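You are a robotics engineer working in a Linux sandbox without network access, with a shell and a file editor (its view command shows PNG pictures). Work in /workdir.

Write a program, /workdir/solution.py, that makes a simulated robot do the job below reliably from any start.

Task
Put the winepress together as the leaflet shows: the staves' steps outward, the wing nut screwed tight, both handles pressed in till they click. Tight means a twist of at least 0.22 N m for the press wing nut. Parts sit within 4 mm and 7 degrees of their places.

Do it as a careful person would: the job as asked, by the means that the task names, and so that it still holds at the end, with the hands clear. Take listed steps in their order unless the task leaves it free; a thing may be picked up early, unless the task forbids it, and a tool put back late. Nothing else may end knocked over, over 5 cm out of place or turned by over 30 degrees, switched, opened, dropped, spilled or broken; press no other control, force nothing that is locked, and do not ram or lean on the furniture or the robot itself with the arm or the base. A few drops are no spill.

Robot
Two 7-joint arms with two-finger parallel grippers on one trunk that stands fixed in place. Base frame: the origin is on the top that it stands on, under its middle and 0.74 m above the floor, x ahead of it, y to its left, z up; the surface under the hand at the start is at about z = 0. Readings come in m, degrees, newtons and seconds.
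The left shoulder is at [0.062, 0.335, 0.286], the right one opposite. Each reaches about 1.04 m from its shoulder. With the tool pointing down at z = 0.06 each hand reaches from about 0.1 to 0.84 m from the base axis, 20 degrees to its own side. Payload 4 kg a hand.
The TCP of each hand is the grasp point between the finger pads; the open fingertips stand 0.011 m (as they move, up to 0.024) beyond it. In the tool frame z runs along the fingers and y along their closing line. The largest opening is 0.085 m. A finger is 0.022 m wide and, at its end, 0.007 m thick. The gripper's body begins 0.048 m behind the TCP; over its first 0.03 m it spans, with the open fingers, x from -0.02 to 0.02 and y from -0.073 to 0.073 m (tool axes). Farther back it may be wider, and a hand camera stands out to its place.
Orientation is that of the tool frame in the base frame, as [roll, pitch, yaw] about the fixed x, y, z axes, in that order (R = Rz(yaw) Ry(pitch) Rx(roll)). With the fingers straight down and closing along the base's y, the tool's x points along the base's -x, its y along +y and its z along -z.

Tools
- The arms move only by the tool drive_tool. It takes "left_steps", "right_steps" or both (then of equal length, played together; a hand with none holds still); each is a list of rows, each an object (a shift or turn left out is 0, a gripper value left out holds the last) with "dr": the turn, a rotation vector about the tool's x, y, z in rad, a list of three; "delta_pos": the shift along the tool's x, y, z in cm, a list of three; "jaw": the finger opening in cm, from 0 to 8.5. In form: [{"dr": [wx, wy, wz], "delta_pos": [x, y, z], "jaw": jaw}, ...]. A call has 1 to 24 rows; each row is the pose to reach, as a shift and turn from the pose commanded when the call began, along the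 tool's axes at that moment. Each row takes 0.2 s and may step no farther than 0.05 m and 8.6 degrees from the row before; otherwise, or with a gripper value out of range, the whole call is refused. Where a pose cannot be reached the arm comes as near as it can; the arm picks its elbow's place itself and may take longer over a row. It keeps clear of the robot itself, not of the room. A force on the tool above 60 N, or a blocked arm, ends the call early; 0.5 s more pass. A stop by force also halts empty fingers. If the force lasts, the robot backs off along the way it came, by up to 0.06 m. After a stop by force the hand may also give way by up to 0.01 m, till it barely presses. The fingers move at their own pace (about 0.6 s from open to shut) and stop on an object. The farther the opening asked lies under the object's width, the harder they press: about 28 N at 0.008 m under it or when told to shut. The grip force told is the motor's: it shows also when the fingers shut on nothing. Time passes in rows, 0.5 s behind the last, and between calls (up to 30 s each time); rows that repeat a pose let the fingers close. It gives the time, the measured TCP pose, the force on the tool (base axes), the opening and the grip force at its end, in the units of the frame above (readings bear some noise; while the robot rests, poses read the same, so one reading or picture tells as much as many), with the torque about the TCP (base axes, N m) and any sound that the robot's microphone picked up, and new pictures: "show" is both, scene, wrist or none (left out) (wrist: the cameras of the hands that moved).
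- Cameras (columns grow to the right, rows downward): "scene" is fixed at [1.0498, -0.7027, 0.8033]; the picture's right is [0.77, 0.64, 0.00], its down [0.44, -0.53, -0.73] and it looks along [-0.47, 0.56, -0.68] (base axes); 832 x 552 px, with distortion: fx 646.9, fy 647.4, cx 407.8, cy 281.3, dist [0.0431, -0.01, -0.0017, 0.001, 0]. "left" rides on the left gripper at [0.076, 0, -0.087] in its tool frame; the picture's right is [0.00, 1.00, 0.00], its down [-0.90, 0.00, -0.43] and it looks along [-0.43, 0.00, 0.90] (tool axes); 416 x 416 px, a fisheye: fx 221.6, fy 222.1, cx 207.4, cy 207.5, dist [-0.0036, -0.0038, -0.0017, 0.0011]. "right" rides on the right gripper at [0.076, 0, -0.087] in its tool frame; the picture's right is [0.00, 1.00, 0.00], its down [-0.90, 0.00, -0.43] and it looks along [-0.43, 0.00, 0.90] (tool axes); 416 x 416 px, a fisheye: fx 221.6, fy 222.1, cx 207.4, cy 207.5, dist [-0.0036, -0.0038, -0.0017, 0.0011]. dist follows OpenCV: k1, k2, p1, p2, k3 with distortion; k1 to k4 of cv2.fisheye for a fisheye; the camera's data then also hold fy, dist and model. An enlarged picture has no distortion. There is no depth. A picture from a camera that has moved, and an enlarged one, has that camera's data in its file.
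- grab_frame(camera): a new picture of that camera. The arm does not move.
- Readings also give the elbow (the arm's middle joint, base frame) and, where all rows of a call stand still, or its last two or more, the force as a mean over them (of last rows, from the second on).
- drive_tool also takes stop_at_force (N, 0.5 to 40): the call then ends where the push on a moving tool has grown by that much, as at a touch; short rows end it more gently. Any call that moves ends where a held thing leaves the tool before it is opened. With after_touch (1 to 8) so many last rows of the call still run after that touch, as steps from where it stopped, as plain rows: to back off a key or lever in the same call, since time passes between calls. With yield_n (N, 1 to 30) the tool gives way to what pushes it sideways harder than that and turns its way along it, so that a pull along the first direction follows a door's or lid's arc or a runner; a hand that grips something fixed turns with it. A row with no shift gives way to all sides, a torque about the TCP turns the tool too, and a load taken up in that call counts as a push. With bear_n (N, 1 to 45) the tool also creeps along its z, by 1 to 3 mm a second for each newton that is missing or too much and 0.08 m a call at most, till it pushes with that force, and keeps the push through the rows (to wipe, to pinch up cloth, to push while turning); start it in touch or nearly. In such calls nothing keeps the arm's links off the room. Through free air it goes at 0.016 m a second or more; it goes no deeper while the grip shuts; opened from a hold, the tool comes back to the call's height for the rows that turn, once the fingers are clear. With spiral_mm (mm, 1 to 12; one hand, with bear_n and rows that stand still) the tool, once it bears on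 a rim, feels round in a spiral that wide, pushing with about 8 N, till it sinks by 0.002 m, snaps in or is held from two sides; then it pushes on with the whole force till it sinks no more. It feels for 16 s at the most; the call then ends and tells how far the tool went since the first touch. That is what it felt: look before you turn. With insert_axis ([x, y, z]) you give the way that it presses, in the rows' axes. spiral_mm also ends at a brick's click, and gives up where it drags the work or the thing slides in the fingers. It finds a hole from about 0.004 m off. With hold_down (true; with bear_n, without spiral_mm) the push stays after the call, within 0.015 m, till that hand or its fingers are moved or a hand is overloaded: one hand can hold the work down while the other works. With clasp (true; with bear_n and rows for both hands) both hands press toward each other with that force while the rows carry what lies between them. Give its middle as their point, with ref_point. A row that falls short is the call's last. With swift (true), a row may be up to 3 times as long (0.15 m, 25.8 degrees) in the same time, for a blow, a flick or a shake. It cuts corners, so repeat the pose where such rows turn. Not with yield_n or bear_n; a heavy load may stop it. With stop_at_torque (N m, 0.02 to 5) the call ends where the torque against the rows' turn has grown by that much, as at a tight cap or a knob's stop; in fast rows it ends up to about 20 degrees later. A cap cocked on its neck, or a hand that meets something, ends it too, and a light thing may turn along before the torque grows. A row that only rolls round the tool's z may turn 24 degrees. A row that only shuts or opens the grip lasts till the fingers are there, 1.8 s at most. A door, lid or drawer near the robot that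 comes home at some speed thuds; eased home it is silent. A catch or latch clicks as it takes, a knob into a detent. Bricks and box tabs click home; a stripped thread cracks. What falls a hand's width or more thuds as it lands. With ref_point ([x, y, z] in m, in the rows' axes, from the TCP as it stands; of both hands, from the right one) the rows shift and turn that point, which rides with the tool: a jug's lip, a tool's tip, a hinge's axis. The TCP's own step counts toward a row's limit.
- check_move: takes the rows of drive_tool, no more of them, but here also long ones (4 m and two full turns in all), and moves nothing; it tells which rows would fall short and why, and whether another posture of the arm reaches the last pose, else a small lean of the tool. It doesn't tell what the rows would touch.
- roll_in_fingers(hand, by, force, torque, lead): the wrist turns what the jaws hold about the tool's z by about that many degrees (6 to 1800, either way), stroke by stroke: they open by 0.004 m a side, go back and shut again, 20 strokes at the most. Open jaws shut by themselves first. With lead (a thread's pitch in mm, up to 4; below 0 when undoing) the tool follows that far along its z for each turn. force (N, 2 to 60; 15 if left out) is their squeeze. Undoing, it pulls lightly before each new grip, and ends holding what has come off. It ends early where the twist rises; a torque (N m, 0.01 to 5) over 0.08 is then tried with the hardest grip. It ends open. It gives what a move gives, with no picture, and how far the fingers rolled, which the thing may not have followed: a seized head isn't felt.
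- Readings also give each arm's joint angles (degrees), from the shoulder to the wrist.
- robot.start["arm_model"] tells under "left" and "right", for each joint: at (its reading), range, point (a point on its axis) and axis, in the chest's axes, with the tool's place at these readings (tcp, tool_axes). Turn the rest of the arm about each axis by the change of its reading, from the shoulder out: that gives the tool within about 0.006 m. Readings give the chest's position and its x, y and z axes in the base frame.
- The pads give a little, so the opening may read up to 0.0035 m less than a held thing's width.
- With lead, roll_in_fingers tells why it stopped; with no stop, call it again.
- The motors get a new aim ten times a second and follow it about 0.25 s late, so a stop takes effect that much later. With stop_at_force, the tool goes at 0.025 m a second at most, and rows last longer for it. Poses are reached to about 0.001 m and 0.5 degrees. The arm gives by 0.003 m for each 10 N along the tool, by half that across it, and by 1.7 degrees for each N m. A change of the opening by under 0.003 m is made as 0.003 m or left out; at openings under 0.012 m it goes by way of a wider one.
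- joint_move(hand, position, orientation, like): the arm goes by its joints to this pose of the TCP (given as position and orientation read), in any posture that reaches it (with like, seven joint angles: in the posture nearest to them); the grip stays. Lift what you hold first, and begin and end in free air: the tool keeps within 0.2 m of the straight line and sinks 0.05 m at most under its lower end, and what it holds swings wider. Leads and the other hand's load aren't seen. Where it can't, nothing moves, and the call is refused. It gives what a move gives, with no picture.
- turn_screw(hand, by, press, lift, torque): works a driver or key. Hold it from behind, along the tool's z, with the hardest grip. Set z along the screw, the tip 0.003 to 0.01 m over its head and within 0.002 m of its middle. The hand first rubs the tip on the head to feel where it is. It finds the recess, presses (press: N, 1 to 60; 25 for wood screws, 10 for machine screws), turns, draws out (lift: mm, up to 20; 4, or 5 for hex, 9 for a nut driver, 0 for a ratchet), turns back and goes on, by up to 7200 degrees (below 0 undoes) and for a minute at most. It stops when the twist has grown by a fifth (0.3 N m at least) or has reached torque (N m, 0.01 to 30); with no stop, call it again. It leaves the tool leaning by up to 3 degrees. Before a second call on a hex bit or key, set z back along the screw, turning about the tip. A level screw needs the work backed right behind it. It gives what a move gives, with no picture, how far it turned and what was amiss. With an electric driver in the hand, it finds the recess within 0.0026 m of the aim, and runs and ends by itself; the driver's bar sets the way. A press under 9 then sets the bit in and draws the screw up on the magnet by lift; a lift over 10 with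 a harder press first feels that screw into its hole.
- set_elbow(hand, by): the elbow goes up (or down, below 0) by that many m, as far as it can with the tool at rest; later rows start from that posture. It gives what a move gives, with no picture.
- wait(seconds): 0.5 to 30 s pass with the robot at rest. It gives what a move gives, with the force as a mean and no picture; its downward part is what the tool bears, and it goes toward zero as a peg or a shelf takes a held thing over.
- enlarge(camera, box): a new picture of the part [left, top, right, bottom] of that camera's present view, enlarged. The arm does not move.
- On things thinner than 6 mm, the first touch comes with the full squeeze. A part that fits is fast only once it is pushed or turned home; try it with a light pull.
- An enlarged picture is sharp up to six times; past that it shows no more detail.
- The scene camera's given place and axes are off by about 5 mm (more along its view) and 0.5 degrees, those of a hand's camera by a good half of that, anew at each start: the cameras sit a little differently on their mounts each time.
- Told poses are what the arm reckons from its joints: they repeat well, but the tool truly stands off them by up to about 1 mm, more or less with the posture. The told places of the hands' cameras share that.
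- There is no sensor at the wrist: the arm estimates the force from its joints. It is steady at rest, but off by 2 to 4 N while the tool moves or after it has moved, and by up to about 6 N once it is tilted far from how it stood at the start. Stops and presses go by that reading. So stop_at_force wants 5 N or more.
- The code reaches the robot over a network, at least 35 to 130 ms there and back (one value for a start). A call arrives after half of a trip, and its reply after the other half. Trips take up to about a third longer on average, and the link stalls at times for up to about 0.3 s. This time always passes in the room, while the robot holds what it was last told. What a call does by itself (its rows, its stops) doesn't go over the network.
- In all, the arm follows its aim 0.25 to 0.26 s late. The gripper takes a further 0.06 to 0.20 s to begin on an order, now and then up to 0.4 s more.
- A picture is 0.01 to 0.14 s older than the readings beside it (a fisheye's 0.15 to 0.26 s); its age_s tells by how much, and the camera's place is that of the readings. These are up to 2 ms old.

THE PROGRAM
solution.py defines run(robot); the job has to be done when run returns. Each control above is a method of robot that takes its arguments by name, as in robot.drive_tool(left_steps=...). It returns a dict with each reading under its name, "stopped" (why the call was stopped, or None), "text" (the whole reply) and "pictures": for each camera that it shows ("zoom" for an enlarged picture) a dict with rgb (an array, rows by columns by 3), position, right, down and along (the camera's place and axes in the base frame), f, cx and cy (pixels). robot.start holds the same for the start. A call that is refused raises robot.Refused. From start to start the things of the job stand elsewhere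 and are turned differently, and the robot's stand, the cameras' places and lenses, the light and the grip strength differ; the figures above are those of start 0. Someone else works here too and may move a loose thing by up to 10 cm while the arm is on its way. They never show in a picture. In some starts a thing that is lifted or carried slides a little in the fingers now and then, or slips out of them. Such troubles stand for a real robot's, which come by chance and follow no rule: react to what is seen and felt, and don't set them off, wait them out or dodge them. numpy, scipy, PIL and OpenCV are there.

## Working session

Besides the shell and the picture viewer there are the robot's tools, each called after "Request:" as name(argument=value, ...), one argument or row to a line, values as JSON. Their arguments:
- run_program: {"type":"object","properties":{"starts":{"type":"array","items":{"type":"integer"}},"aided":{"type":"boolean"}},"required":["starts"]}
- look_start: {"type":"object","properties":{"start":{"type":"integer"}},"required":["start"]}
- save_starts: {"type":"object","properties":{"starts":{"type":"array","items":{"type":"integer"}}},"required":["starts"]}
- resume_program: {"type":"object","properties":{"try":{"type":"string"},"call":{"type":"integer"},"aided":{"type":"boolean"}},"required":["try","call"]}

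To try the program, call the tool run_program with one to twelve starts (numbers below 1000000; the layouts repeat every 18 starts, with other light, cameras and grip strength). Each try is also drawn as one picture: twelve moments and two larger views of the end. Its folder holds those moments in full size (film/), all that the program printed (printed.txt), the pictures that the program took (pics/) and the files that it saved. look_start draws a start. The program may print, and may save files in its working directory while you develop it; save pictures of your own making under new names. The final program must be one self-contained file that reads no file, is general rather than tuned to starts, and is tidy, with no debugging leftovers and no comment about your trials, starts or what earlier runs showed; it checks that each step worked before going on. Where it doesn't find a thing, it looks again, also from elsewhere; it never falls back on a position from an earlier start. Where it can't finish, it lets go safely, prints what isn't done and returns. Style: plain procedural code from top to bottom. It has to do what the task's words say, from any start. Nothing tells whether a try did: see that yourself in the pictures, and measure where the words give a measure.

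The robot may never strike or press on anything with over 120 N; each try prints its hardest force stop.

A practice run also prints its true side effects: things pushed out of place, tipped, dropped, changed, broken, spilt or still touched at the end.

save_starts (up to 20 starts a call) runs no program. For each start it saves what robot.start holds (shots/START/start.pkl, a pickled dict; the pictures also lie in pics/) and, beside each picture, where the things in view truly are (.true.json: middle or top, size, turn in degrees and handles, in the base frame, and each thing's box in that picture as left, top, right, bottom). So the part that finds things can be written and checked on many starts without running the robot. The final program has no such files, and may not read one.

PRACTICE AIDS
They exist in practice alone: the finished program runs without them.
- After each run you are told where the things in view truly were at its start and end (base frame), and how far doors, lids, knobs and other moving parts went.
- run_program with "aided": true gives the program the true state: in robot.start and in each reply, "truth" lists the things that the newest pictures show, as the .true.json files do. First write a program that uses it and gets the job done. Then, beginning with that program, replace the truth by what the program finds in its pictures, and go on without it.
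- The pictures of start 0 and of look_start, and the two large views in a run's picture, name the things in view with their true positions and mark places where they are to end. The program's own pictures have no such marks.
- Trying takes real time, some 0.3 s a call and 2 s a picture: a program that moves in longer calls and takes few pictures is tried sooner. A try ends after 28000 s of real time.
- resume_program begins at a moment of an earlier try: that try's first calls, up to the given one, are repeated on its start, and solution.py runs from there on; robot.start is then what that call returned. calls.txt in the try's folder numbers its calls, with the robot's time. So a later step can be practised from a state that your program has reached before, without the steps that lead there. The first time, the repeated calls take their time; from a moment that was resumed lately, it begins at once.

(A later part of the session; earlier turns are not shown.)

Request:
run_program(
  starts=[12,13,14,15,16,17,18,19,20,21,22,23],
)

```text
start 12: the program did not end by itself; ended at 117 s after 71 calls; force stops 0; side effects: none; picture: runs/033_start12/film.png
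truly, at the start (base frame, m): winepress stand middle [0.552, 0.03, 0.088], turned -5.0 degrees; oak stave middle [0.685, -0.367, 0.058], turned 0.0 degrees; oak stave middle [0.685, -0.311, 0.058], turned 0.0 degrees; oak stave middle [0.685, -0.255, 0.058], turned 0.0 degrees; oak stave middle [0.685, -0.199, 0.058], turned 0.0 degrees; oak stave middle [0.685, -0.143, 0.058], turned 0.0 degrees; oak stave middle [0.615, -0.367, 0.058], turned 0.0 degrees; oak stave middle [0.615, -0.311, 0.058], turned 0.0 degrees; oak stave middle [0.615, -0.255, 0.058], turned 0.0 degrees; oak stave middle [0.615, -0.199, 0.058], turned 0.0 degrees; oak stave middle [0.615, -0.143, 0.058], turned 0.0 degrees; press plate middle [0.475, -0.357, 0.031], turned -4.0 degrees; press block middle [0.53, -0.223, 0.021], turned 56.0 degrees; press block middle [0.524, -0.136, 0.021], turned 135.0 degrees; thrust collar middle [0.438, -0.249, 0.013], turned -172.0 degrees; wide hoop middle [0.66, 0.242, 0.015], turned 179.0 degrees
truly, at the end (base frame, m): winepress stand middle [0.552, 0.03, 0.088], turned -5.0 degrees; oak stave middle [0.685, -0.367, 0.058], turned 0.0 degrees; oak stave middle [0.685, -0.311, 0.058], turned 0.0 degrees; oak stave middle [0.685, -0.255, 0.058], turned 0.0 degrees; oak stave middle [0.685, -0.199, 0.058], turned 0.0 degrees; oak stave middle [0.685, -0.143, 0.058], turned 0.0 degrees; oak stave middle [0.615, -0.367, 0.058], turned 0.0 degrees; oak stave middle [0.615, -0.311, 0.058], turned 0.0 degrees; oak stave middle [0.615, -0.255, 0.058], turned 0.0 degrees; oak stave middle [0.615, -0.199, 0.058], turned 0.0 degrees; oak stave middle [0.622, -0.098, 0.014], turned 90.0 degrees; press plate middle [0.475, -0.357, 0.031], turned -4.0 degrees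; press block middle [0.53, -0.223, 0.021], turned 56.0 degrees; press block middle [0.524, -0.136, 0.021], turned 135.0 degrees; thrust collar middle [0.438, -0.249, 0.013], turned -172.0 degrees; wide hoop middle [0.66, 0.242, 0.015], turned 179.0 degrees

start 13: the simulator could not run this start; take another

start 14: the program ran to its end; ended at 1576 s after 849 calls; force stops 0; side effects: none; picture: runs/033_start14/film.png
truly, at the start (base frame, m): winepress stand middle [0.495, 0.044, 0.088], turned 84.0 degrees; oak stave middle [0.685, -0.367, 0.058], turned 0.0 degrees; oak stave middle [0.685, -0.311, 0.058], turned 0.0 degrees; oak stave middle [0.685, -0.255, 0.058], turned 0.0 degrees; oak stave middle [0.685, -0.199, 0.058], turned 0.0 degrees; oak stave middle [0.685, -0.143, 0.058], turned 0.0 degrees; oak stave middle [0.615, -0.367, 0.058], turned 0.0 degrees; oak stave middle [0.615, -0.311, 0.058], turned 0.0 degrees; oak stave middle [0.615, -0.255, 0.058], turned 0.0 degrees; oak stave middle [0.615, -0.199, 0.058], turned 0.0 degrees; oak stave middle [0.615, -0.143, 0.058], turned 0.0 degrees; press plate middle [0.465, -0.335, 0.031], turned 144.0 degrees; press block middle [0.525, -0.212, 0.021], turned 123.0 degrees; press block middle [0.513, -0.12, 0.021], turned -98.0 degrees; thrust collar middle [0.367, -0.241, 0.005], turned -177.0 degrees; wide hoop middle [0.651, 0.244, 0.015], turned 3.0 degrees
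truly, at the end (base frame, m): winepress stand middle [0.495, 0.044, 0.088], turned 84.0 degrees; oak stave middle [0.449, 0.004, 0.086], turned -132.0 degrees; oak stave middle [0.432, 0.034, 0.086], turned -168.0 degrees; oak stave middle [0.481, -0.01, 0.086], turned -96.0 degrees; oak stave middle [0.514, -0.002, 0.086], turned -60.0 degrees; oak stave middle [0.536, 0.023, 0.086], turned -24.0 degrees; oak stave middle [0.523, 0.087, 0.086], turned 47.0 degrees; oak stave middle [0.435, 0.068, 0.086], turned 157.0 degrees; oak stave middle [0.458, 0.093, 0.086], turned 121.0 degrees; oak stave middle [0.492, 0.101, 0.086], turned 85.0 degrees; oak stave middle [0.54, 0.057, 0.086], turned 12.0 degrees; press plate middle [0.486, 0.045, 0.077], turned 104.0 degrees; press block middle [0.487, 0.046, 0.111], turned 84.0 degrees; press block middle [0.487, 0.046, 0.136], turned -6.0 degrees; thrust collar middle [0.486, 0.046, 0.153], turned -81.0 degrees; wide hoop middle [0.486, 0.045, 0.083], turned -96.0 degrees

start 15: the program did not end by itself; ended at 683 s after 422 calls; force stops 0; side effects: none; picture: runs/033_start15/film.png
truly, at the start (base frame, m): winepress stand middle [0.503, -0.034, 0.088], turned 1.0 degrees; oak stave middle [0.635, -0.417, 0.058], turned 0.0 degrees; oak stave middle [0.635, -0.361, 0.058], turned 0.0 degrees; oak stave middle [0.635, -0.305, 0.058], turned 0.0 degrees; oak stave middle [0.635, -0.249, 0.058], turned 0.0 degrees; oak stave middle [0.635, -0.193, 0.058], turned 0.0 degrees; oak stave middle [0.565, -0.417, 0.058], turned 0.0 degrees; oak stave middle [0.565, -0.361, 0.058], turned 0.0 degrees; oak stave middle [0.565, -0.305, 0.058], turned 0.0 degrees; oak stave middle [0.565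, -0.249, 0.058], turned 0.0 degrees; oak stave middle [0.565, -0.193, 0.058], turned 0.0 degrees; press plate middle [0.408, -0.417, 0.031], turned -105.0 degrees; press block middle [0.447, -0.28, 0.021], turned 106.0 degrees; press block middle [0.468, -0.189, 0.021], turned -145.0 degrees; thrust collar middle [0.371, -0.299, 0.013], turned -117.0 degrees; wide hoop middle [0.595, 0.22, 0.015], turned 90.0 degrees
truly, at the end (base frame, m): winepress stand middle [0.503, -0.034, 0.088], turned 1.0 degrees; oak stave middle [0.459, -0.059, 0.086], turned -144.0 degrees; oak stave middle [0.448, -0.027, 0.086], turned -179.0 degrees; oak stave middle [0.487, -0.079, 0.086], turned -107.0 degrees; oak stave middle [0.488, 0.025, 0.087], turned 109.0 degrees; oak stave middle [0.52, 0.027, 0.086], turned 74.0 degrees; oak stave middle [0.548, 0.007, 0.086], turned 37.0 degrees; oak stave middle [0.456, 0.005, 0.086], turned 145.0 degrees; oak stave middle [0.519, -0.078, 0.087], turned -71.0 degrees; oak stave middle [0.548, -0.056, 0.086], turned -35.0 degrees; oak stave middle [0.559, -0.025, 0.086], turned 1.0 degrees; press plate middle [0.408, -0.417, 0.031], turned -105.0 degrees; press block middle [0.447, -0.28, 0.021], turned 106.0 degrees; press block middle [0.468, -0.189, 0.021], turned -145.0 degrees; thrust collar middle [0.371, -0.299, 0.013], turned -117.0 degrees; wide hoop middle [0.528, -0.008, 0.106], turned 161.0 degrees

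start 16: the simulator could not run this start; take another

start 17: the simulator could not run this start; take another

start 18: the program ran to its end; ended at 1656 s after 880 calls; force stops 0; side effects: none; picture: runs/033_start18/film.png
truly, at the start (base frame, m): winepress stand middle [0.525, -0.076, 0.088], turned -119.0 degrees; oak stave middle [0.685, -0.467, 0.058], turned 0.0 degrees; oak stave middle [0.685, -0.411, 0.058], turned 0.0 degrees; oak stave middle [0.685, -0.355, 0.058], turned 0.0 degrees; oak stave middle [0.685, -0.299, 0.058], turned 0.0 degrees; oak stave middle [0.685, -0.243, 0.058], turned 0.0 degrees; oak stave middle [0.615, -0.467, 0.058], turned 0.0 degrees; oak stave middle [0.615, -0.411, 0.058], turned 0.0 degrees; oak stave middle [0.615, -0.355, 0.058], turned 0.0 degrees; oak stave middle [0.615, -0.299, 0.058], turned 0.0 degrees; oak stave middle [0.615, -0.243, 0.058], turned 0.0 degrees; press plate middle [0.459, -0.47, 0.031], turned -175.0 degrees; press block middle [0.487, -0.382, 0.021], turned 106.0 degrees; press block middle [0.515, -0.257, 0.021], turned 90.0 degrees; thrust collar middle [0.417, -0.289, 0.013], turned 126.0 degrees; wide hoop middle [0.651, 0.173, 0.015], turned 87.0 degrees
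truly, at the end (base frame, m): winepress stand middle [0.525, -0.076, 0.088], turned -119.0 degrees; oak stave middle [0.481, -0.103, 0.086], turned -155.0 degrees; oak stave middle [0.505, -0.128, 0.086], turned -119.0 degrees; oak stave middle [0.539, -0.135, 0.086], turned -83.0 degrees; oak stave middle [0.526, -0.025, 0.086], turned 96.0 degrees; oak stave middle [0.559, -0.031, 0.086], turned 61.0 degrees; oak stave middle [0.477, -0.069, 0.086], turned 168.0 degrees; oak stave middle [0.495, -0.039, 0.086], turned 134.0 degrees; oak stave middle [0.57, -0.121, 0.086], turned -47.0 degrees; oak stave middle [0.587, -0.091, 0.086], turned -11.0 degrees; oak stave middle [0.582, -0.057, 0.086], turned 26.0 degrees; press plate middle [0.523, -0.216, 0.031], turned -164.0 degrees; press block middle [0.487, -0.382, 0.021], turned 106.0 degrees; press block middle [0.509, -0.292, 0.021], turned 78.0 degrees; thrust collar middle [0.417, -0.289, 0.013], turned 126.0 degrees; wide hoop middle [0.532, -0.08, 0.083], turned 60.0 degrees

start 19: the program ran to its end; ended at 1470 s after 823 calls; force stops 0; side effects: none; picture: runs/033_start19/film.png
truly, at the start (base frame, m): winepress stand middle [0.5, -0.012, 0.088], turned -89.0 degrees; oak stave middle [0.685, -0.417, 0.058], turned 0.0 degrees; oak stave middle [0.685, -0.361, 0.058], turned 0.0 degrees; oak stave middle [0.685, -0.305, 0.058], turned 0.0 degrees; oak stave middle [0.685, -0.249, 0.058], turned 0.0 degrees; oak stave middle [0.685, -0.193, 0.058], turned 0.0 degrees; oak stave middle [0.615, -0.417, 0.058], turned 0.0 degrees; oak stave middle [0.615, -0.361, 0.058], turned 0.0 degrees; oak stave middle [0.615, -0.305, 0.058], turned 0.0 degrees; oak stave middle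 [0.615, -0.249, 0.058], turned 0.0 degrees; oak stave middle [0.615, -0.193, 0.058], turned 0.0 degrees; press plate middle [0.475, -0.387, 0.031], turned 90.0 degrees; press block middle [0.525, -0.258, 0.021], turned -92.0 degrees; press block middle [0.476, -0.151, 0.018], turned 116.0 degrees; thrust collar middle [0.456, -0.278, 0.013], turned 126.0 degrees; wide hoop middle [0.659, 0.244, 0.015], turned 5.0 degrees
truly, at the end (base frame, m): winepress stand middle [0.5, -0.012, 0.088], turned -89.0 degrees; oak stave middle [0.456, -0.03, 0.086], turned -161.0 degrees; oak stave middle [0.477, -0.057, 0.086], turned -125.0 degrees; oak stave middle [0.51, -0.067, 0.086], turned -89.0 degrees; oak stave middle [0.508, 0.044, 0.086], turned 92.0 degrees; oak stave middle [0.54, 0.034, 0.086], turned 55.0 degrees; oak stave middle [0.455, 0.005, 0.086], turned 163.0 degrees; oak stave middle [0.475, 0.033, 0.086], turned 127.0 degrees; oak stave middle [0.542, -0.056, 0.086], turned -53.0 degrees; oak stave middle [0.561, -0.027, 0.086], turned -17.0 degrees; oak stave middle [0.561, 0.007, 0.086], turned 19.0 degrees; press plate middle [0.509, -0.011, 0.077], turned 122.0 degrees; press block middle [0.508, -0.011, 0.111], turned -89.0 degrees; press block middle [0.509, -0.011, 0.136], turned -179.0 degrees; thrust collar middle [0.509, -0.012, 0.153], turned -121.0 degrees; wide hoop middle [0.508, -0.012, 0.083], turned -89.0 degrees

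start 20: the program ran to its end; ended at 1871 s after 923 calls; force stops 0; side effects: none; picture: runs/033_start20/film.png
truly, at the start (base frame, m): winepress stand middle [0.521, 0.005, 0.088], turned -84.0 degrees; oak stave middle [0.585, -0.417, 0.058], turned 0.0 degrees; oak stave middle [0.585, -0.361, 0.058], turned 0.0 degrees; oak stave middle [0.585, -0.305, 0.058], turned 0.0 degrees; oak stave middle [0.585, -0.249, 0.058], turned 0.0 degrees; oak stave middle [0.585, -0.193, 0.058], turned 0.0 degrees; oak stave middle [0.515, -0.417, 0.058], turned 0.0 degrees; oak stave middle [0.515, -0.361, 0.058], turned 0.0 degrees; oak stave middle [0.515, -0.305, 0.058], turned 0.0 degrees; oak stave middle [0.515, -0.249, 0.058], turned 0.0 degrees; oak stave middle [0.515, -0.193, 0.058], turned 0.0 degrees; press plate middle [0.375, -0.387, 0.031], turned 90.0 degrees; press block middle [0.415, -0.285, 0.021], turned 90.0 degrees; press block middle [0.408, -0.147, 0.017], turned -92.0 degrees; thrust collar middle [0.268, -0.276, 0.005], turned -81.0 degrees; wide hoop middle [0.549, 0.231, 0.015], turned 89.0 degrees
truly, at the end (base frame, m): winepress stand middle [0.521, 0.005, 0.088], turned -84.0 degrees; oak stave middle [0.481, -0.016, 0.086], turned -156.0 degrees; oak stave middle [0.503, -0.04, 0.086], turned -120.0 degrees; oak stave middle [0.493, 0.047, 0.086], turned 131.0 degrees; oak stave middle [0.524, 0.06, 0.086], turned 96.0 degrees; oak stave middle [0.557, 0.053, 0.086], turned 60.0 degrees; oak stave middle [0.478, 0.018, 0.086], turned 168.0 degrees; oak stave middle [0.535, -0.047, 0.086], turned -84.0 degrees; oak stave middle [0.566, -0.034, 0.086], turned -48.0 degrees; oak stave middle [0.583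, -0.005, 0.086], turned -12.0 degrees; oak stave middle [0.58, 0.029, 0.086], turned 24.0 degrees; press plate middle [0.375, -0.387, 0.031], turned 90.0 degrees; press block middle [0.415, -0.285, 0.021], turned 90.0 degrees; press block middle [0.408, -0.147, 0.017], turned -92.0 degrees; thrust collar middle [0.268, -0.276, 0.005], turned -81.0 degrees; wide hoop middle [0.53, 0.004, 0.081], turned -85.0 degrees

start 21: the program ran to its end; ended at 1830 s after 951 calls; force stops 0; side effects: none; picture: runs/033_start21/film.png
truly, at the start (base frame, m): winepress stand middle [0.442, 0.008, 0.088], turned 87.0 degrees; oak stave middle [0.635, -0.417, 0.058], turned 0.0 degrees; oak stave middle [0.635, -0.361, 0.058], turned 0.0 degrees; oak stave middle [0.635, -0.305, 0.058], turned 0.0 degrees; oak stave middle [0.635, -0.249, 0.058], turned 0.0 degrees; oak stave middle [0.635, -0.193, 0.058], turned 0.0 degrees; oak stave middle [0.565, -0.417, 0.058], turned 0.0 degrees; oak stave middle [0.565, -0.361, 0.058], turned 0.0 degrees; oak stave middle [0.565, -0.305, 0.058], turned 0.0 degrees; oak stave middle [0.565, -0.249, 0.058], turned 0.0 degrees; oak stave middle [0.565, -0.193, 0.058], turned 0.0 degrees; press plate middle [0.433, -0.407, 0.031], turned 33.0 degrees; press block middle [0.508, -0.295, 0.021], turned -16.0 degrees; press block middle [0.465, -0.207, 0.021], turned 90.0 degrees; thrust collar middle [0.313, -0.268, 0.005], turned 170.0 degrees; wide hoop middle [0.597, 0.227, 0.015], turned 91.0 degrees
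truly, at the end (base frame, m): winepress stand middle [0.442, 0.008, 0.088], turned 87.0 degrees; oak stave middle [0.4, -0.033, 0.086], turned -129.0 degrees; oak stave middle [0.382, -0.005, 0.086], turned -165.0 degrees; oak stave middle [0.431, -0.045, 0.086], turned -93.0 degrees; oak stave middle [0.463, -0.036, 0.086], turned -57.0 degrees; oak stave middle [0.483, -0.01, 0.086], turned -21.0 degrees; oak stave middle [0.467, 0.05, 0.086], turned 51.0 degrees; oak stave middle [0.383, 0.027, 0.086], turned 159.0 degrees; oak stave middle [0.404, 0.053, 0.086], turned 123.0 degrees; oak stave middle [0.436, 0.062, 0.086], turned 87.0 degrees; oak stave middle [0.485, 0.023, 0.086], turned 15.0 degrees; press plate middle [0.417, -0.242, 0.034], turned -90.0 degrees; press block middle [0.508, -0.295, 0.021], turned -16.0 degrees; press block middle [0.465, -0.207, 0.021], turned 90.0 degrees; thrust collar middle [0.313, -0.268, 0.005], turned 170.0 degrees; wide hoop middle [0.435, 0.008, 0.081], turned 104.0 degrees

start 22: the simulator could not run this start; take another

start 23: the program ran to its end; ended at 1838 s after 911 calls; force stops 0; side effects: none; picture: runs/033_start23/film.png
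truly, at the start (base frame, m): winepress stand middle [0.596, -0.021, 0.088], turned 118.0 degrees; oak stave middle [0.631, -0.42, 0.058], turned 0.0 degrees; oak stave middle [0.631, -0.364, 0.058], turned 0.0 degrees; oak stave middle [0.631, -0.308, 0.058], turned 0.0 degrees; oak stave middle [0.631, -0.252, 0.058], turned 0.0 degrees; oak stave middle [0.63, -0.196, 0.058], turned 0.0 degrees; oak stave middle [0.561, -0.42, 0.058], turned 0.0 degrees; oak stave middle [0.561, -0.364, 0.058], turned 0.0 degrees; oak stave middle [0.561, -0.308, 0.058], turned 0.0 degrees; oak stave middle [0.561, -0.252, 0.058], turned 0.0 degrees; oak stave middle [0.56, -0.196, 0.058], turned 0.0 degrees; press plate middle [0.412, -0.409, 0.031], turned 157.0 degrees; press block middle [0.438, -0.284, 0.021], turned -167.0 degrees; press block middle [0.402, -0.181, 0.021], turned 27.0 degrees; thrust collar middle [0.372, -0.293, 0.013], turned -129.0 degrees; wide hoop middle [0.599, 0.228, 0.015], turned 92.0 degrees
truly, at the end (base frame, m): winepress stand middle [0.596, -0.021, 0.088], turned 118.0 degrees; oak stave middle [0.535, -0.034, 0.086], turned -170.0 degrees; oak stave middle [0.551, -0.063, 0.086], turned -134.0 degrees; oak stave middle [0.538, -0.001, 0.086], turned 154.0 degrees; oak stave middle [0.595, 0.028, 0.086], turned 82.0 degrees; oak stave middle [0.641, -0.016, 0.086], turned 10.0 degrees; oak stave middle [0.625, 0.014, 0.086], turned 46.0 degrees; oak stave middle [0.581, -0.078, 0.086], turned -98.0 degrees; oak stave middle [0.614, -0.073, 0.086], turned -62.0 degrees; oak stave middle [0.563, 0.022, 0.086], turned 118.0 degrees; oak stave middle [0.636, -0.049, 0.086], turned -26.0 degrees; press plate middle [0.412, -0.409, 0.031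], turned 157.0 degrees; press block middle [0.438, -0.284, 0.021], turned -167.0 degrees; press block middle [0.402, -0.181, 0.021], turned 27.0 degrees; thrust collar middle [0.372, -0.293, 0.013], turned -129.0 degrees; wide hoop middle [0.589, -0.023, 0.083], turned 119.0 degrees
```

```bash
cd /workdir/runs; for s in 12 13 14 15 16 17 18 19 20 21 22 23; do echo "--- $s"; ls 033_start$s 2>/dev/null | wc -l; grep -E "^(Trying|Stopped|END|The |Traceback|  PUT|  tighten True|  pressed|DROP|TURNED|LEAF|  aside)|crack|JAMMED" 033_start$s/log.txt 2>/dev/null | cut -c1-130 | uniq -c | head -40; cat 033_start$s/printed.txt 2>/dev/null | tail -3 | cut -c1-200; done
```

```text
--- 12
43
      1 DROP 0 stave [96s #59 361r] [604.07   9.44 121.93] low 72 r 60
      1 Trying again: dropped on purpose.
--- 13
382
      1 DROP 2 stave [152s #108 619r] [ 634.2  -169.21  162.34] low 112 r 122
      1 Trying again: dropped on purpose.
      1 DROP 11 narrow [485s #368 1519r] [599.52 -53.77 196.82] low 190 r 0
      1 Trying again: dropped on purpose.
      1   review [492s #376 1536r] JAMMED
      1 Trying again: the narrow hoop is not where it was seen.
      1   review [587s #420 2367r] JAMMED
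      1   aside [779s #473 2844r]
      1 Trying again: the wide hoop is not where it was seen.
      1   review [808s #483 2907r] JAMMED
--- 14
510
      1 DROP 2 stave [160s #106 680r] [557.04 -57.29  90.63] low 41 r 125
      1 Trying again: dropped on purpose.
      1 Trying again: the rack may have moved.
      1 DROP 11 narrow [715s #449 2595r] [484.94  45.9  198.03] low 191 r 0
      1 Trying again: dropped on purpose.
      1 DROP 15 collar [1145s #620 3999r] [ 405.82 -144.2    97.66] low 93 r 206
      1 Trying again: dropped on purpose.
      1   tighten True 0.57
      1 Stopped: test time is up. Not done: handle, handle.
      1 END [1575s #846 5498r] 17 stand [485.31  45.99   0.  ] [ 0.    0.   84.13]
--- 15
293
      1 DROP 4 stave [213s #155 814r] [ 596.1  -179.92   91.1 ] low 41 r 179
      1 Trying again: dropped on purpose.
      1 DROP 10 wide [573s #377 2229r] [502.03 -26.03 197.45] low 190 r 1
      1 Trying again: dropped on purpose.
--- 16
236
      1 DROP 4 stave [230s #158 873r] [563.74 -40.18  89.94] low 40 r 120
      1 Trying again: dropped on purpose.
--- 17
334
      1 DROP 2 stave [158s #107 643r] [ 589.65 -105.82   91.14] low 41 r 126
      1 Trying again: dropped on purpose.
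      1 Trying again: the stave slipped out of the fingers.
      1 DROP 11 narrow [789s #447 2809r] [563.21  18.17 196.18] low 189 r 1
      1 Trying again: dropped on purpose.
      1   review [795s #455 2825r] JAMMED
--- 18
549
      1 DROP 5 stave [244s #182 933r] [ 550.19 -204.48   90.83] low 41 r 125
      1 Trying again: dropped on purpose.
      1 DROP 10 wide [704s #414 2566r] [533.21 -80.57 196.28] low 189 r 1
      1 Trying again: dropped on purpose.
      1 DROP 12 plate [916s #523 3131r] [533.06 -81.19 211.5 ] low 189 r 1
      1 Trying again: dropped on purpose.
      1 Stopped: the press plate was not found. Not done: press plate, press block, press block, thrust collar, wing nut, handle, handle.
      1 END [1530s #877 4890r] 12 stand [532.71 -80.74   0.  ] [  -0.     -0.   -119.25]
--- 19
484
      1 DROP 7 stave [320s #237 1202r] [ 540.84 -213.34  106.79] low 57 r 203
      1 Trying again: dropped on purpose.
      1 DROP 10 wide [533s #370 1736r] [509.11 -12.17 196.76] low 190 r 0
      1 Trying again: dropped on purpose.
      1 DROP 16 nut [1071s #619 3926r] [638.32 262.15  48.92] low 39 r 303
      1 Trying again: dropped on purpose.
      1   tighten True 0.6
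      1 Stopped: test time is up. Not done: handle, handle.
      1 END [1469s #820 5519r] 17 stand [509.   -12.41  -0.  ] [  0.     0.   -89.02]
--- 20
578
      1 DROP 5 stave [240s #185 984r] [ 562.01 -211.31   91.06] low 41 r 220
      1 Trying again: dropped on purpose.
      1   aside [339s #231 1221r]
      2 Trying again: the rack may have moved.
      1 DROP 10 wide [807s #485 2991r] [529.91   6.96 198.09] low 191 r 0
      1 Trying again: dropped on purpose.
      1   review [813s #493 3011r] JAMMED
      1 Trying again: the wide hoop is not where it was seen.
      1   review [868s #518 3133r] JAMMED
      1 Trying again: the wide hoop is not where it was seen.
      1   review [958s #543 3686r] JAMMED
      1 Stopped: the wide hoop was not found. Not done: wide hoop, narrow hoop, press plate, press block, press block, thrust collar, wing
      1 END [1730s #920 5510r] 10 stand [530.2    6.37  -0.  ] [  0.    -0.   -83.79]
--- 21
571
      2 Trying again: the stave slipped out of the fingers.
      1 DROP 5 stave [312s #219 1156r] [ 536.62 -128.81   91.5 ] low 41 r 172
      1 Trying again: dropped on purpose.
      1   aside [448s #267 1569r]
      1 DROP 10 wide [824s #455 3138r] [432.16   8.52 197.07] low 190 r 0
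      1 Trying again: dropped on purpose.
      1 Trying again: the wide hoop has dropped into its place.
      1 Trying again: the narrow hoop slipped out of the fingers.
      1 Trying again: the fingers missed the narrow hoop.
      1 DROP 12 plate [1105s #567 4021r] [433.72   8.06 212.59] low 190 r 1
      1 Trying again: dropped on purpose.
      1   review [1111s #575 4037r] JAMMED
      1 Trying again: the press plate is not where it was seen.
      1   review [1827s #948 5533r] JAMMED
      1 Stopped: test time is up. Not done: press plate, press block, press block, thrust collar, wing nut, handle, handle.
      1 END [1827s #948 5533r] 12 stand [432.57   8.07  -0.  ] [ 0.    0.   87.48]
--- 22
249
      1 Trying again: the rack may have moved.
      1   aside [142s #94 630r]
      1 Trying again: the stave sat awry in the fingers.
      1 DROP 8 stave [471s #319 1493r] [ 640.12 -209.12   92.52] low 42 r 292
      1 Trying again: dropped on purpose.
--- 23
591
      1 Trying again: the stave slipped out of the fingers.
      1 DROP 8 stave [461s #323 1466r] [ 628.66 -420.74  181.76] low 132 r 398
      1 Trying again: dropped on purpose.
      1 DROP 11 narrow [780s #457 2877r] [586.89 -23.72 196.3 ] low 189 r 1
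      1 Trying again: dropped on purpose.
      1   review [786s #465 2893r] JAMMED
      1   aside [998s #519 3663r]
      1 Trying again: the wide hoop is not where it was seen.
      1   review [1026s #533 3717r] JAMMED
      1 Trying again: the wide hoop is not where it was seen.
      1   review [1062s #554 3796r] JAMMED
      1 Stopped: the wide hoop was not found. Not done: wide hoop, narrow hoop, press plate, press block, press block, thrust collar, wing
      1 END [1725s #908 5435r] 10 stand [586.89 -24.47  -0.  ] [  0.   0. 118.]
```

```bash
cd /workdir/runs; for s in 12 15 13 16 17 22; do echo "--- $s"; ls -lt --time-style=full-iso 033_start$s | head -5 | awk '{print $5,$7,$9}'; tail -2 033_start$s/log.txt | cut -c1-200; tail -2 033_start$s/calls.txt 2>/dev/null; ls 033_start$s | grep -v "^[vd][0-9]" | tr '\n' ' '; echo; done; cat 033_start12/printed.txt; echo; ls 032_start7 | grep -v "^[vd][0-9]"; tail -3 032_start7/log.txt | cut -c1-200; free -m; df -h /workdir | tail -1; du -sh /workdir/runs
```

```text
--- 12
  
4096 23:29:33.905939921 film
4096 23:29:16.537939287 pics
236606 23:27:16.425934897 v0071_0_tile_views_scene.pkl
89134 23:27:14.189814095 v0070_0_tile_views_left.pkl
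Trying again: dropped on purpose.
  review [104s #67 387r] 
70 116.6 s enlarge
71 116.7 s enlarge
calls.txt drop00.jpg film film.png log.txt pics printed.txt solution.py state0.pkl 
--- 15
  
4096 00:07:13.798022519 film
93537 00:04:34.091189396 v0422_10_study_right.pkl
16384 00:04:34.066016680 pics
98932 00:04:24.254552433 v0419_10_study_right.pkl
world [579s #397 2279r]  {'wide': 1}
world [579s #409 2466r] wide(527,-9,106;161,48|1.04) {}
421 682.4 s drive_tool
422 682.7 s enlarge
calls.txt drop04.jpg drop10.jpg film film.png log.txt pics printed.txt solution.py state0.pkl state1.pkl state10.pkl state2.pkl state3.pkl state4.pkl state5.pkl state6.pkl state7.pkl state8.pkl state9.pkl 
--- 13
  
248575 00:14:26.927696870 v0518_10_tile_views_scene.pkl
20480 00:14:26.862038347 pics
92365 00:14:25.549838073 v0517_10_tile_views_right.pkl
227101 00:13:46.262044824 v0516_10_tile_views_scene.pkl
world [808s #502 3017r]  {'wide': 1}
world [808s #514 3052r]  {'wide': 1}
drop02.jpg drop11.jpg log.txt pics printed.txt solution.py state0.pkl state1.pkl state10.pkl state11.pkl state2.pkl state3.pkl state4.pkl state5.pkl state6.pkl state7.pkl state8.pkl state9.pkl 
--- 16
  
9463 23:50:14.609985268 log.txt
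76600 23:50:14.471732984 d097_10_sight.jpg
87229 23:50:12.511307460 v0342_10_sight_left.pkl
12288 23:50:12.489985191 pics
  sight [552s #342 1641r] True [ 0.1  -1.38  0.21] [0.52 0.26 0.28] z 8.7 tilt 1 0.95
  take [552s #342 1641r] left [594.92 239.15  34.56] cost 0.7 crowd 0.0 lean 1,0 w 13 jaw 25 
drop04.jpg log.txt pics printed.txt solution.py state0.pkl state1.pkl state10.pkl state2.pkl state3.pkl state4.pkl state5.pkl state6.pkl state7.pkl state8.pkl state9.pkl 
--- 17
  
106644 00:14:15.474762923 v0492_11_study_left.pkl
20480 00:14:15.450037930 pics
103389 00:14:10.164952180 v0489_11_study_left.pkl
107929 00:14:03.330037487 v0486_11_study_left.pkl
world [795s #467 2856r]  {'narrow': 1}
world [795s #479 3048r] narrow(554,45,113;24,49|1.00) {}
drop02.jpg drop11.jpg log.txt pics printed.txt solution.py state0.pkl state1.pkl state10.pkl state11.pkl state2.pkl state3.pkl state4.pkl state5.pkl state6.pkl state7.pkl state8.pkl state9.pkl 
--- 22
  
8688 23:50:18.889985424 log.txt
284316 23:50:06.547639786 d088_8_watch.jpg
98242 23:50:06.523436417 d087_8_watch.jpg
232269 23:50:06.356309787 v0355_8_watch_scene.pkl
  watch [556s #355 1710r] [-1.23 -0.68  0.47] [ 0.08 -0.07 -0.88] st [0.02 0.4 ] 0.0 stave=0.92/205 stand=0.92/1669
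  push [561s #357 1723r] True [-0.37  0.14  0.55] F [-0.2 -1.2  3.4] o 0.0108 q [ 42  47  12  66  -9  68 -60]
drop08.jpg log.txt pics printed.txt solution.py state0.pkl state1.pkl state2.pkl state3.pkl state4.pkl state5.pkl state6.pkl state7.pkl state8.pkl 

drop03.jpg
log.txt
pics
printed.txt
solution.py
state0.pkl
state1.pkl
state2.pkl
state3.pkl
Trying again: dropped on purpose.
world [213s #157 1639r] stave(484,50,112;43,173|0.83) {}
Trying again: the stave is not where it was seen.
               total        used        free      shared  buff/cache   available
Mem:            3984         435        2687          13        1147        3549
Swap:              0           0           0
/dev/vda        252G   28G   55G  34% /
26G	/workdir/runs
```

```bash
cd /workdir/runs; for s in 18 21; do sed -n '/^DROP 12/,$p' 033_start$s/log.txt | grep -v "^      " | cut -c1-150 | head -16; done; sed -n '/^DROP 10/,$p' 033_start20/log.txt | grep -v "^      " | cut -c1-150 | head -12;  sed -n '/^DROP 11/,$p' 033_start23/log.txt | cut -c1-170 | head -24; python3 -c "
import cv2,glob,numpy as np
fs=['033_start18/drop12.jpg','033_start21/drop12.jpg','033_start15/drop10.jpg','033_start17/drop11.jpg','033_start20/drop10.jpg','033_start23/drop11.jpg']
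ims=[cv2.imread(f) for f in fs]
cv2.imwrite('/workdir/pics/m.png',np.vstack([np.hstack(ims[i:i+2]) for i in range(0,6,2)]))"
```

```text
DROP 12 plate [916s #523 3131r] [533.06 -81.19 211.5 ] low 189 r 1
Trying again: dropped on purpose.
  review [922s #531 3151r] 
world [922s #543 3570r]  {'plate': 1}
world [922s #555 3690r]  {'plate': 1}
world [922s #597 3813r]  {'plate': 1}
world [1152s #631 3954r]  {'plate': 1}
world [1359s #760 4299r]  {'plate': 1}
world [1434s #795 4433r]  {'plate': 1}
world [1516s #832 4579r]  {'plate': 1}
world [1530s #877 4890r]  {'plate': 1}
Stopped: the press plate was not found. Not done: press plate, press block, press block, thrust collar, wing nut, handle, handle.
END [1530s #877 4890r] 12 stand [532.71 -80.74   0.  ] [  -0.     -0.   -119.25]
    stave r 55.7 z 36.8 tilt 0.2 yaw 143.3;    stave r 56.0 z 36.1 tilt 0.7 yaw -179.2;    stave r 55.5 z 36.5 tilt 0.5 yaw 107.2;    stave r 55.7 z 3
DROP 12 plate [1105s #567 4021r] [433.72   8.06 212.59] low 190 r 1
Trying again: dropped on purpose.
  review [1111s #575 4037r] JAMMED
world [1111s #587 4071r]  {'plate': 1}
world [1111s #599 4155r]  {'plate': 1}
world [1111s #641 4263r]  {'plate': 1}
world [1269s #677 4407r]  {'plate': 1}
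world [1466s #806 4748r]  {'plate': 1}
world [1573s #846 4952r]  {'plate': 1}
world [1664s #883 5140r]  {'plate': 1}
world [1676s #928 5443r] plate(410,-266,56;-106,49|0.85) {}
Trying again: the press plate is not where it was seen.
  review [1827s #948 5533r] JAMMED
Stopped: test time is up. Not done: press plate, press block, press block, thrust collar, wing nut, handle, handle.
END [1827s #948 5533r] 12 stand [432.57   8.07  -0.  ] [ 0.    0.   87.48]
    stave r 55.4 z 36.6 tilt 0.1 yaw -36.8;    stave r 55.8 z 37.0 tilt 0.1 yaw -72.6;    stave r 55.7 z 36.5 tilt 0.1 yaw -0.7;    stave r 55.9 z 36.
DROP 10 wide [807s #485 2991r] [529.91   6.96 198.09] low 191 r 0
Trying again: dropped on purpose.
  review [813s #493 3011r] JAMMED
world [813s #505 3054r] wide(529,4,81;94,7|0.93) {}
Trying again: the wide hoop is not where it was seen.
  review [868s #518 3133r] JAMMED
world [868s #530 3180r] wide(529,4,81;-86,7|0.94) {}
Trying again: the wide hoop is not where it was seen.
  review [958s #543 3686r] JAMMED
world [958s #562 3774r]  {'wide': 1}
world [958s #574 3819r]  {'wide': 1}
world [958s #586 3963r]  {'wide': 1}
DROP 11 narrow [780s #457 2877r] [586.89 -23.72 196.3 ] low 189 r 1
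Trying again: dropped on purpose.
  review [786s #465 2893r] JAMMED
world [786s #477 2923r]  {'narrow': 1}
world [786s #489 3057r] narrow(581,-11,124;117,23|0.93) {}
  study [881s #503 3162r] [581.19 -11.67 123.6 ] up [-0.4   0.01  0.92] low 83.9 0.82
  take [881s #503 3163r] right [609.3  -67.32 172.06] cost 0.9 crowd 0.0 lean 24,0 w 14 jaw 26 
  watch [980s #510 3620r] [ 0.98 -0.88  0.  ] [ 0.69  0.31 -1.21] st [0. 0.] 0.0 narrow=0.76/380
  watch [991s #515 3648r] [-0.85 -0.06 -0.08] [-0.39 -0.46  1.09] st [0. 0.] 0.0 narrow=0.86/473
  aside [998s #519 3663r]
Trying again: the wide hoop is not where it was seen.
  review [1026s #533 3717r] JAMMED
world [1026s #545 3761r] wide(589,-24,86;119,9|0.88) {}
Trying again: the wide hoop is not where it was seen.
  review [1062s #554 3796r] JAMMED
world [1062s #573 3873r]  {'wide': 1}
world [1062s #585 3908r]  {'wide': 1}
world [1062s #597 4046r]  {'wide': 1}
world [1062s #639 4147r]  {'wide': 1}
world [1290s #673 4325r]  {'wide': 1}
world [1461s #791 4618r]  {'wide': 1}
world [1582s #826 4861r]  {'wide': 1}
world [1708s #863 5125r]  {'wide': 1}
world [1725s #908 5435r]  {'wide': 1}
```

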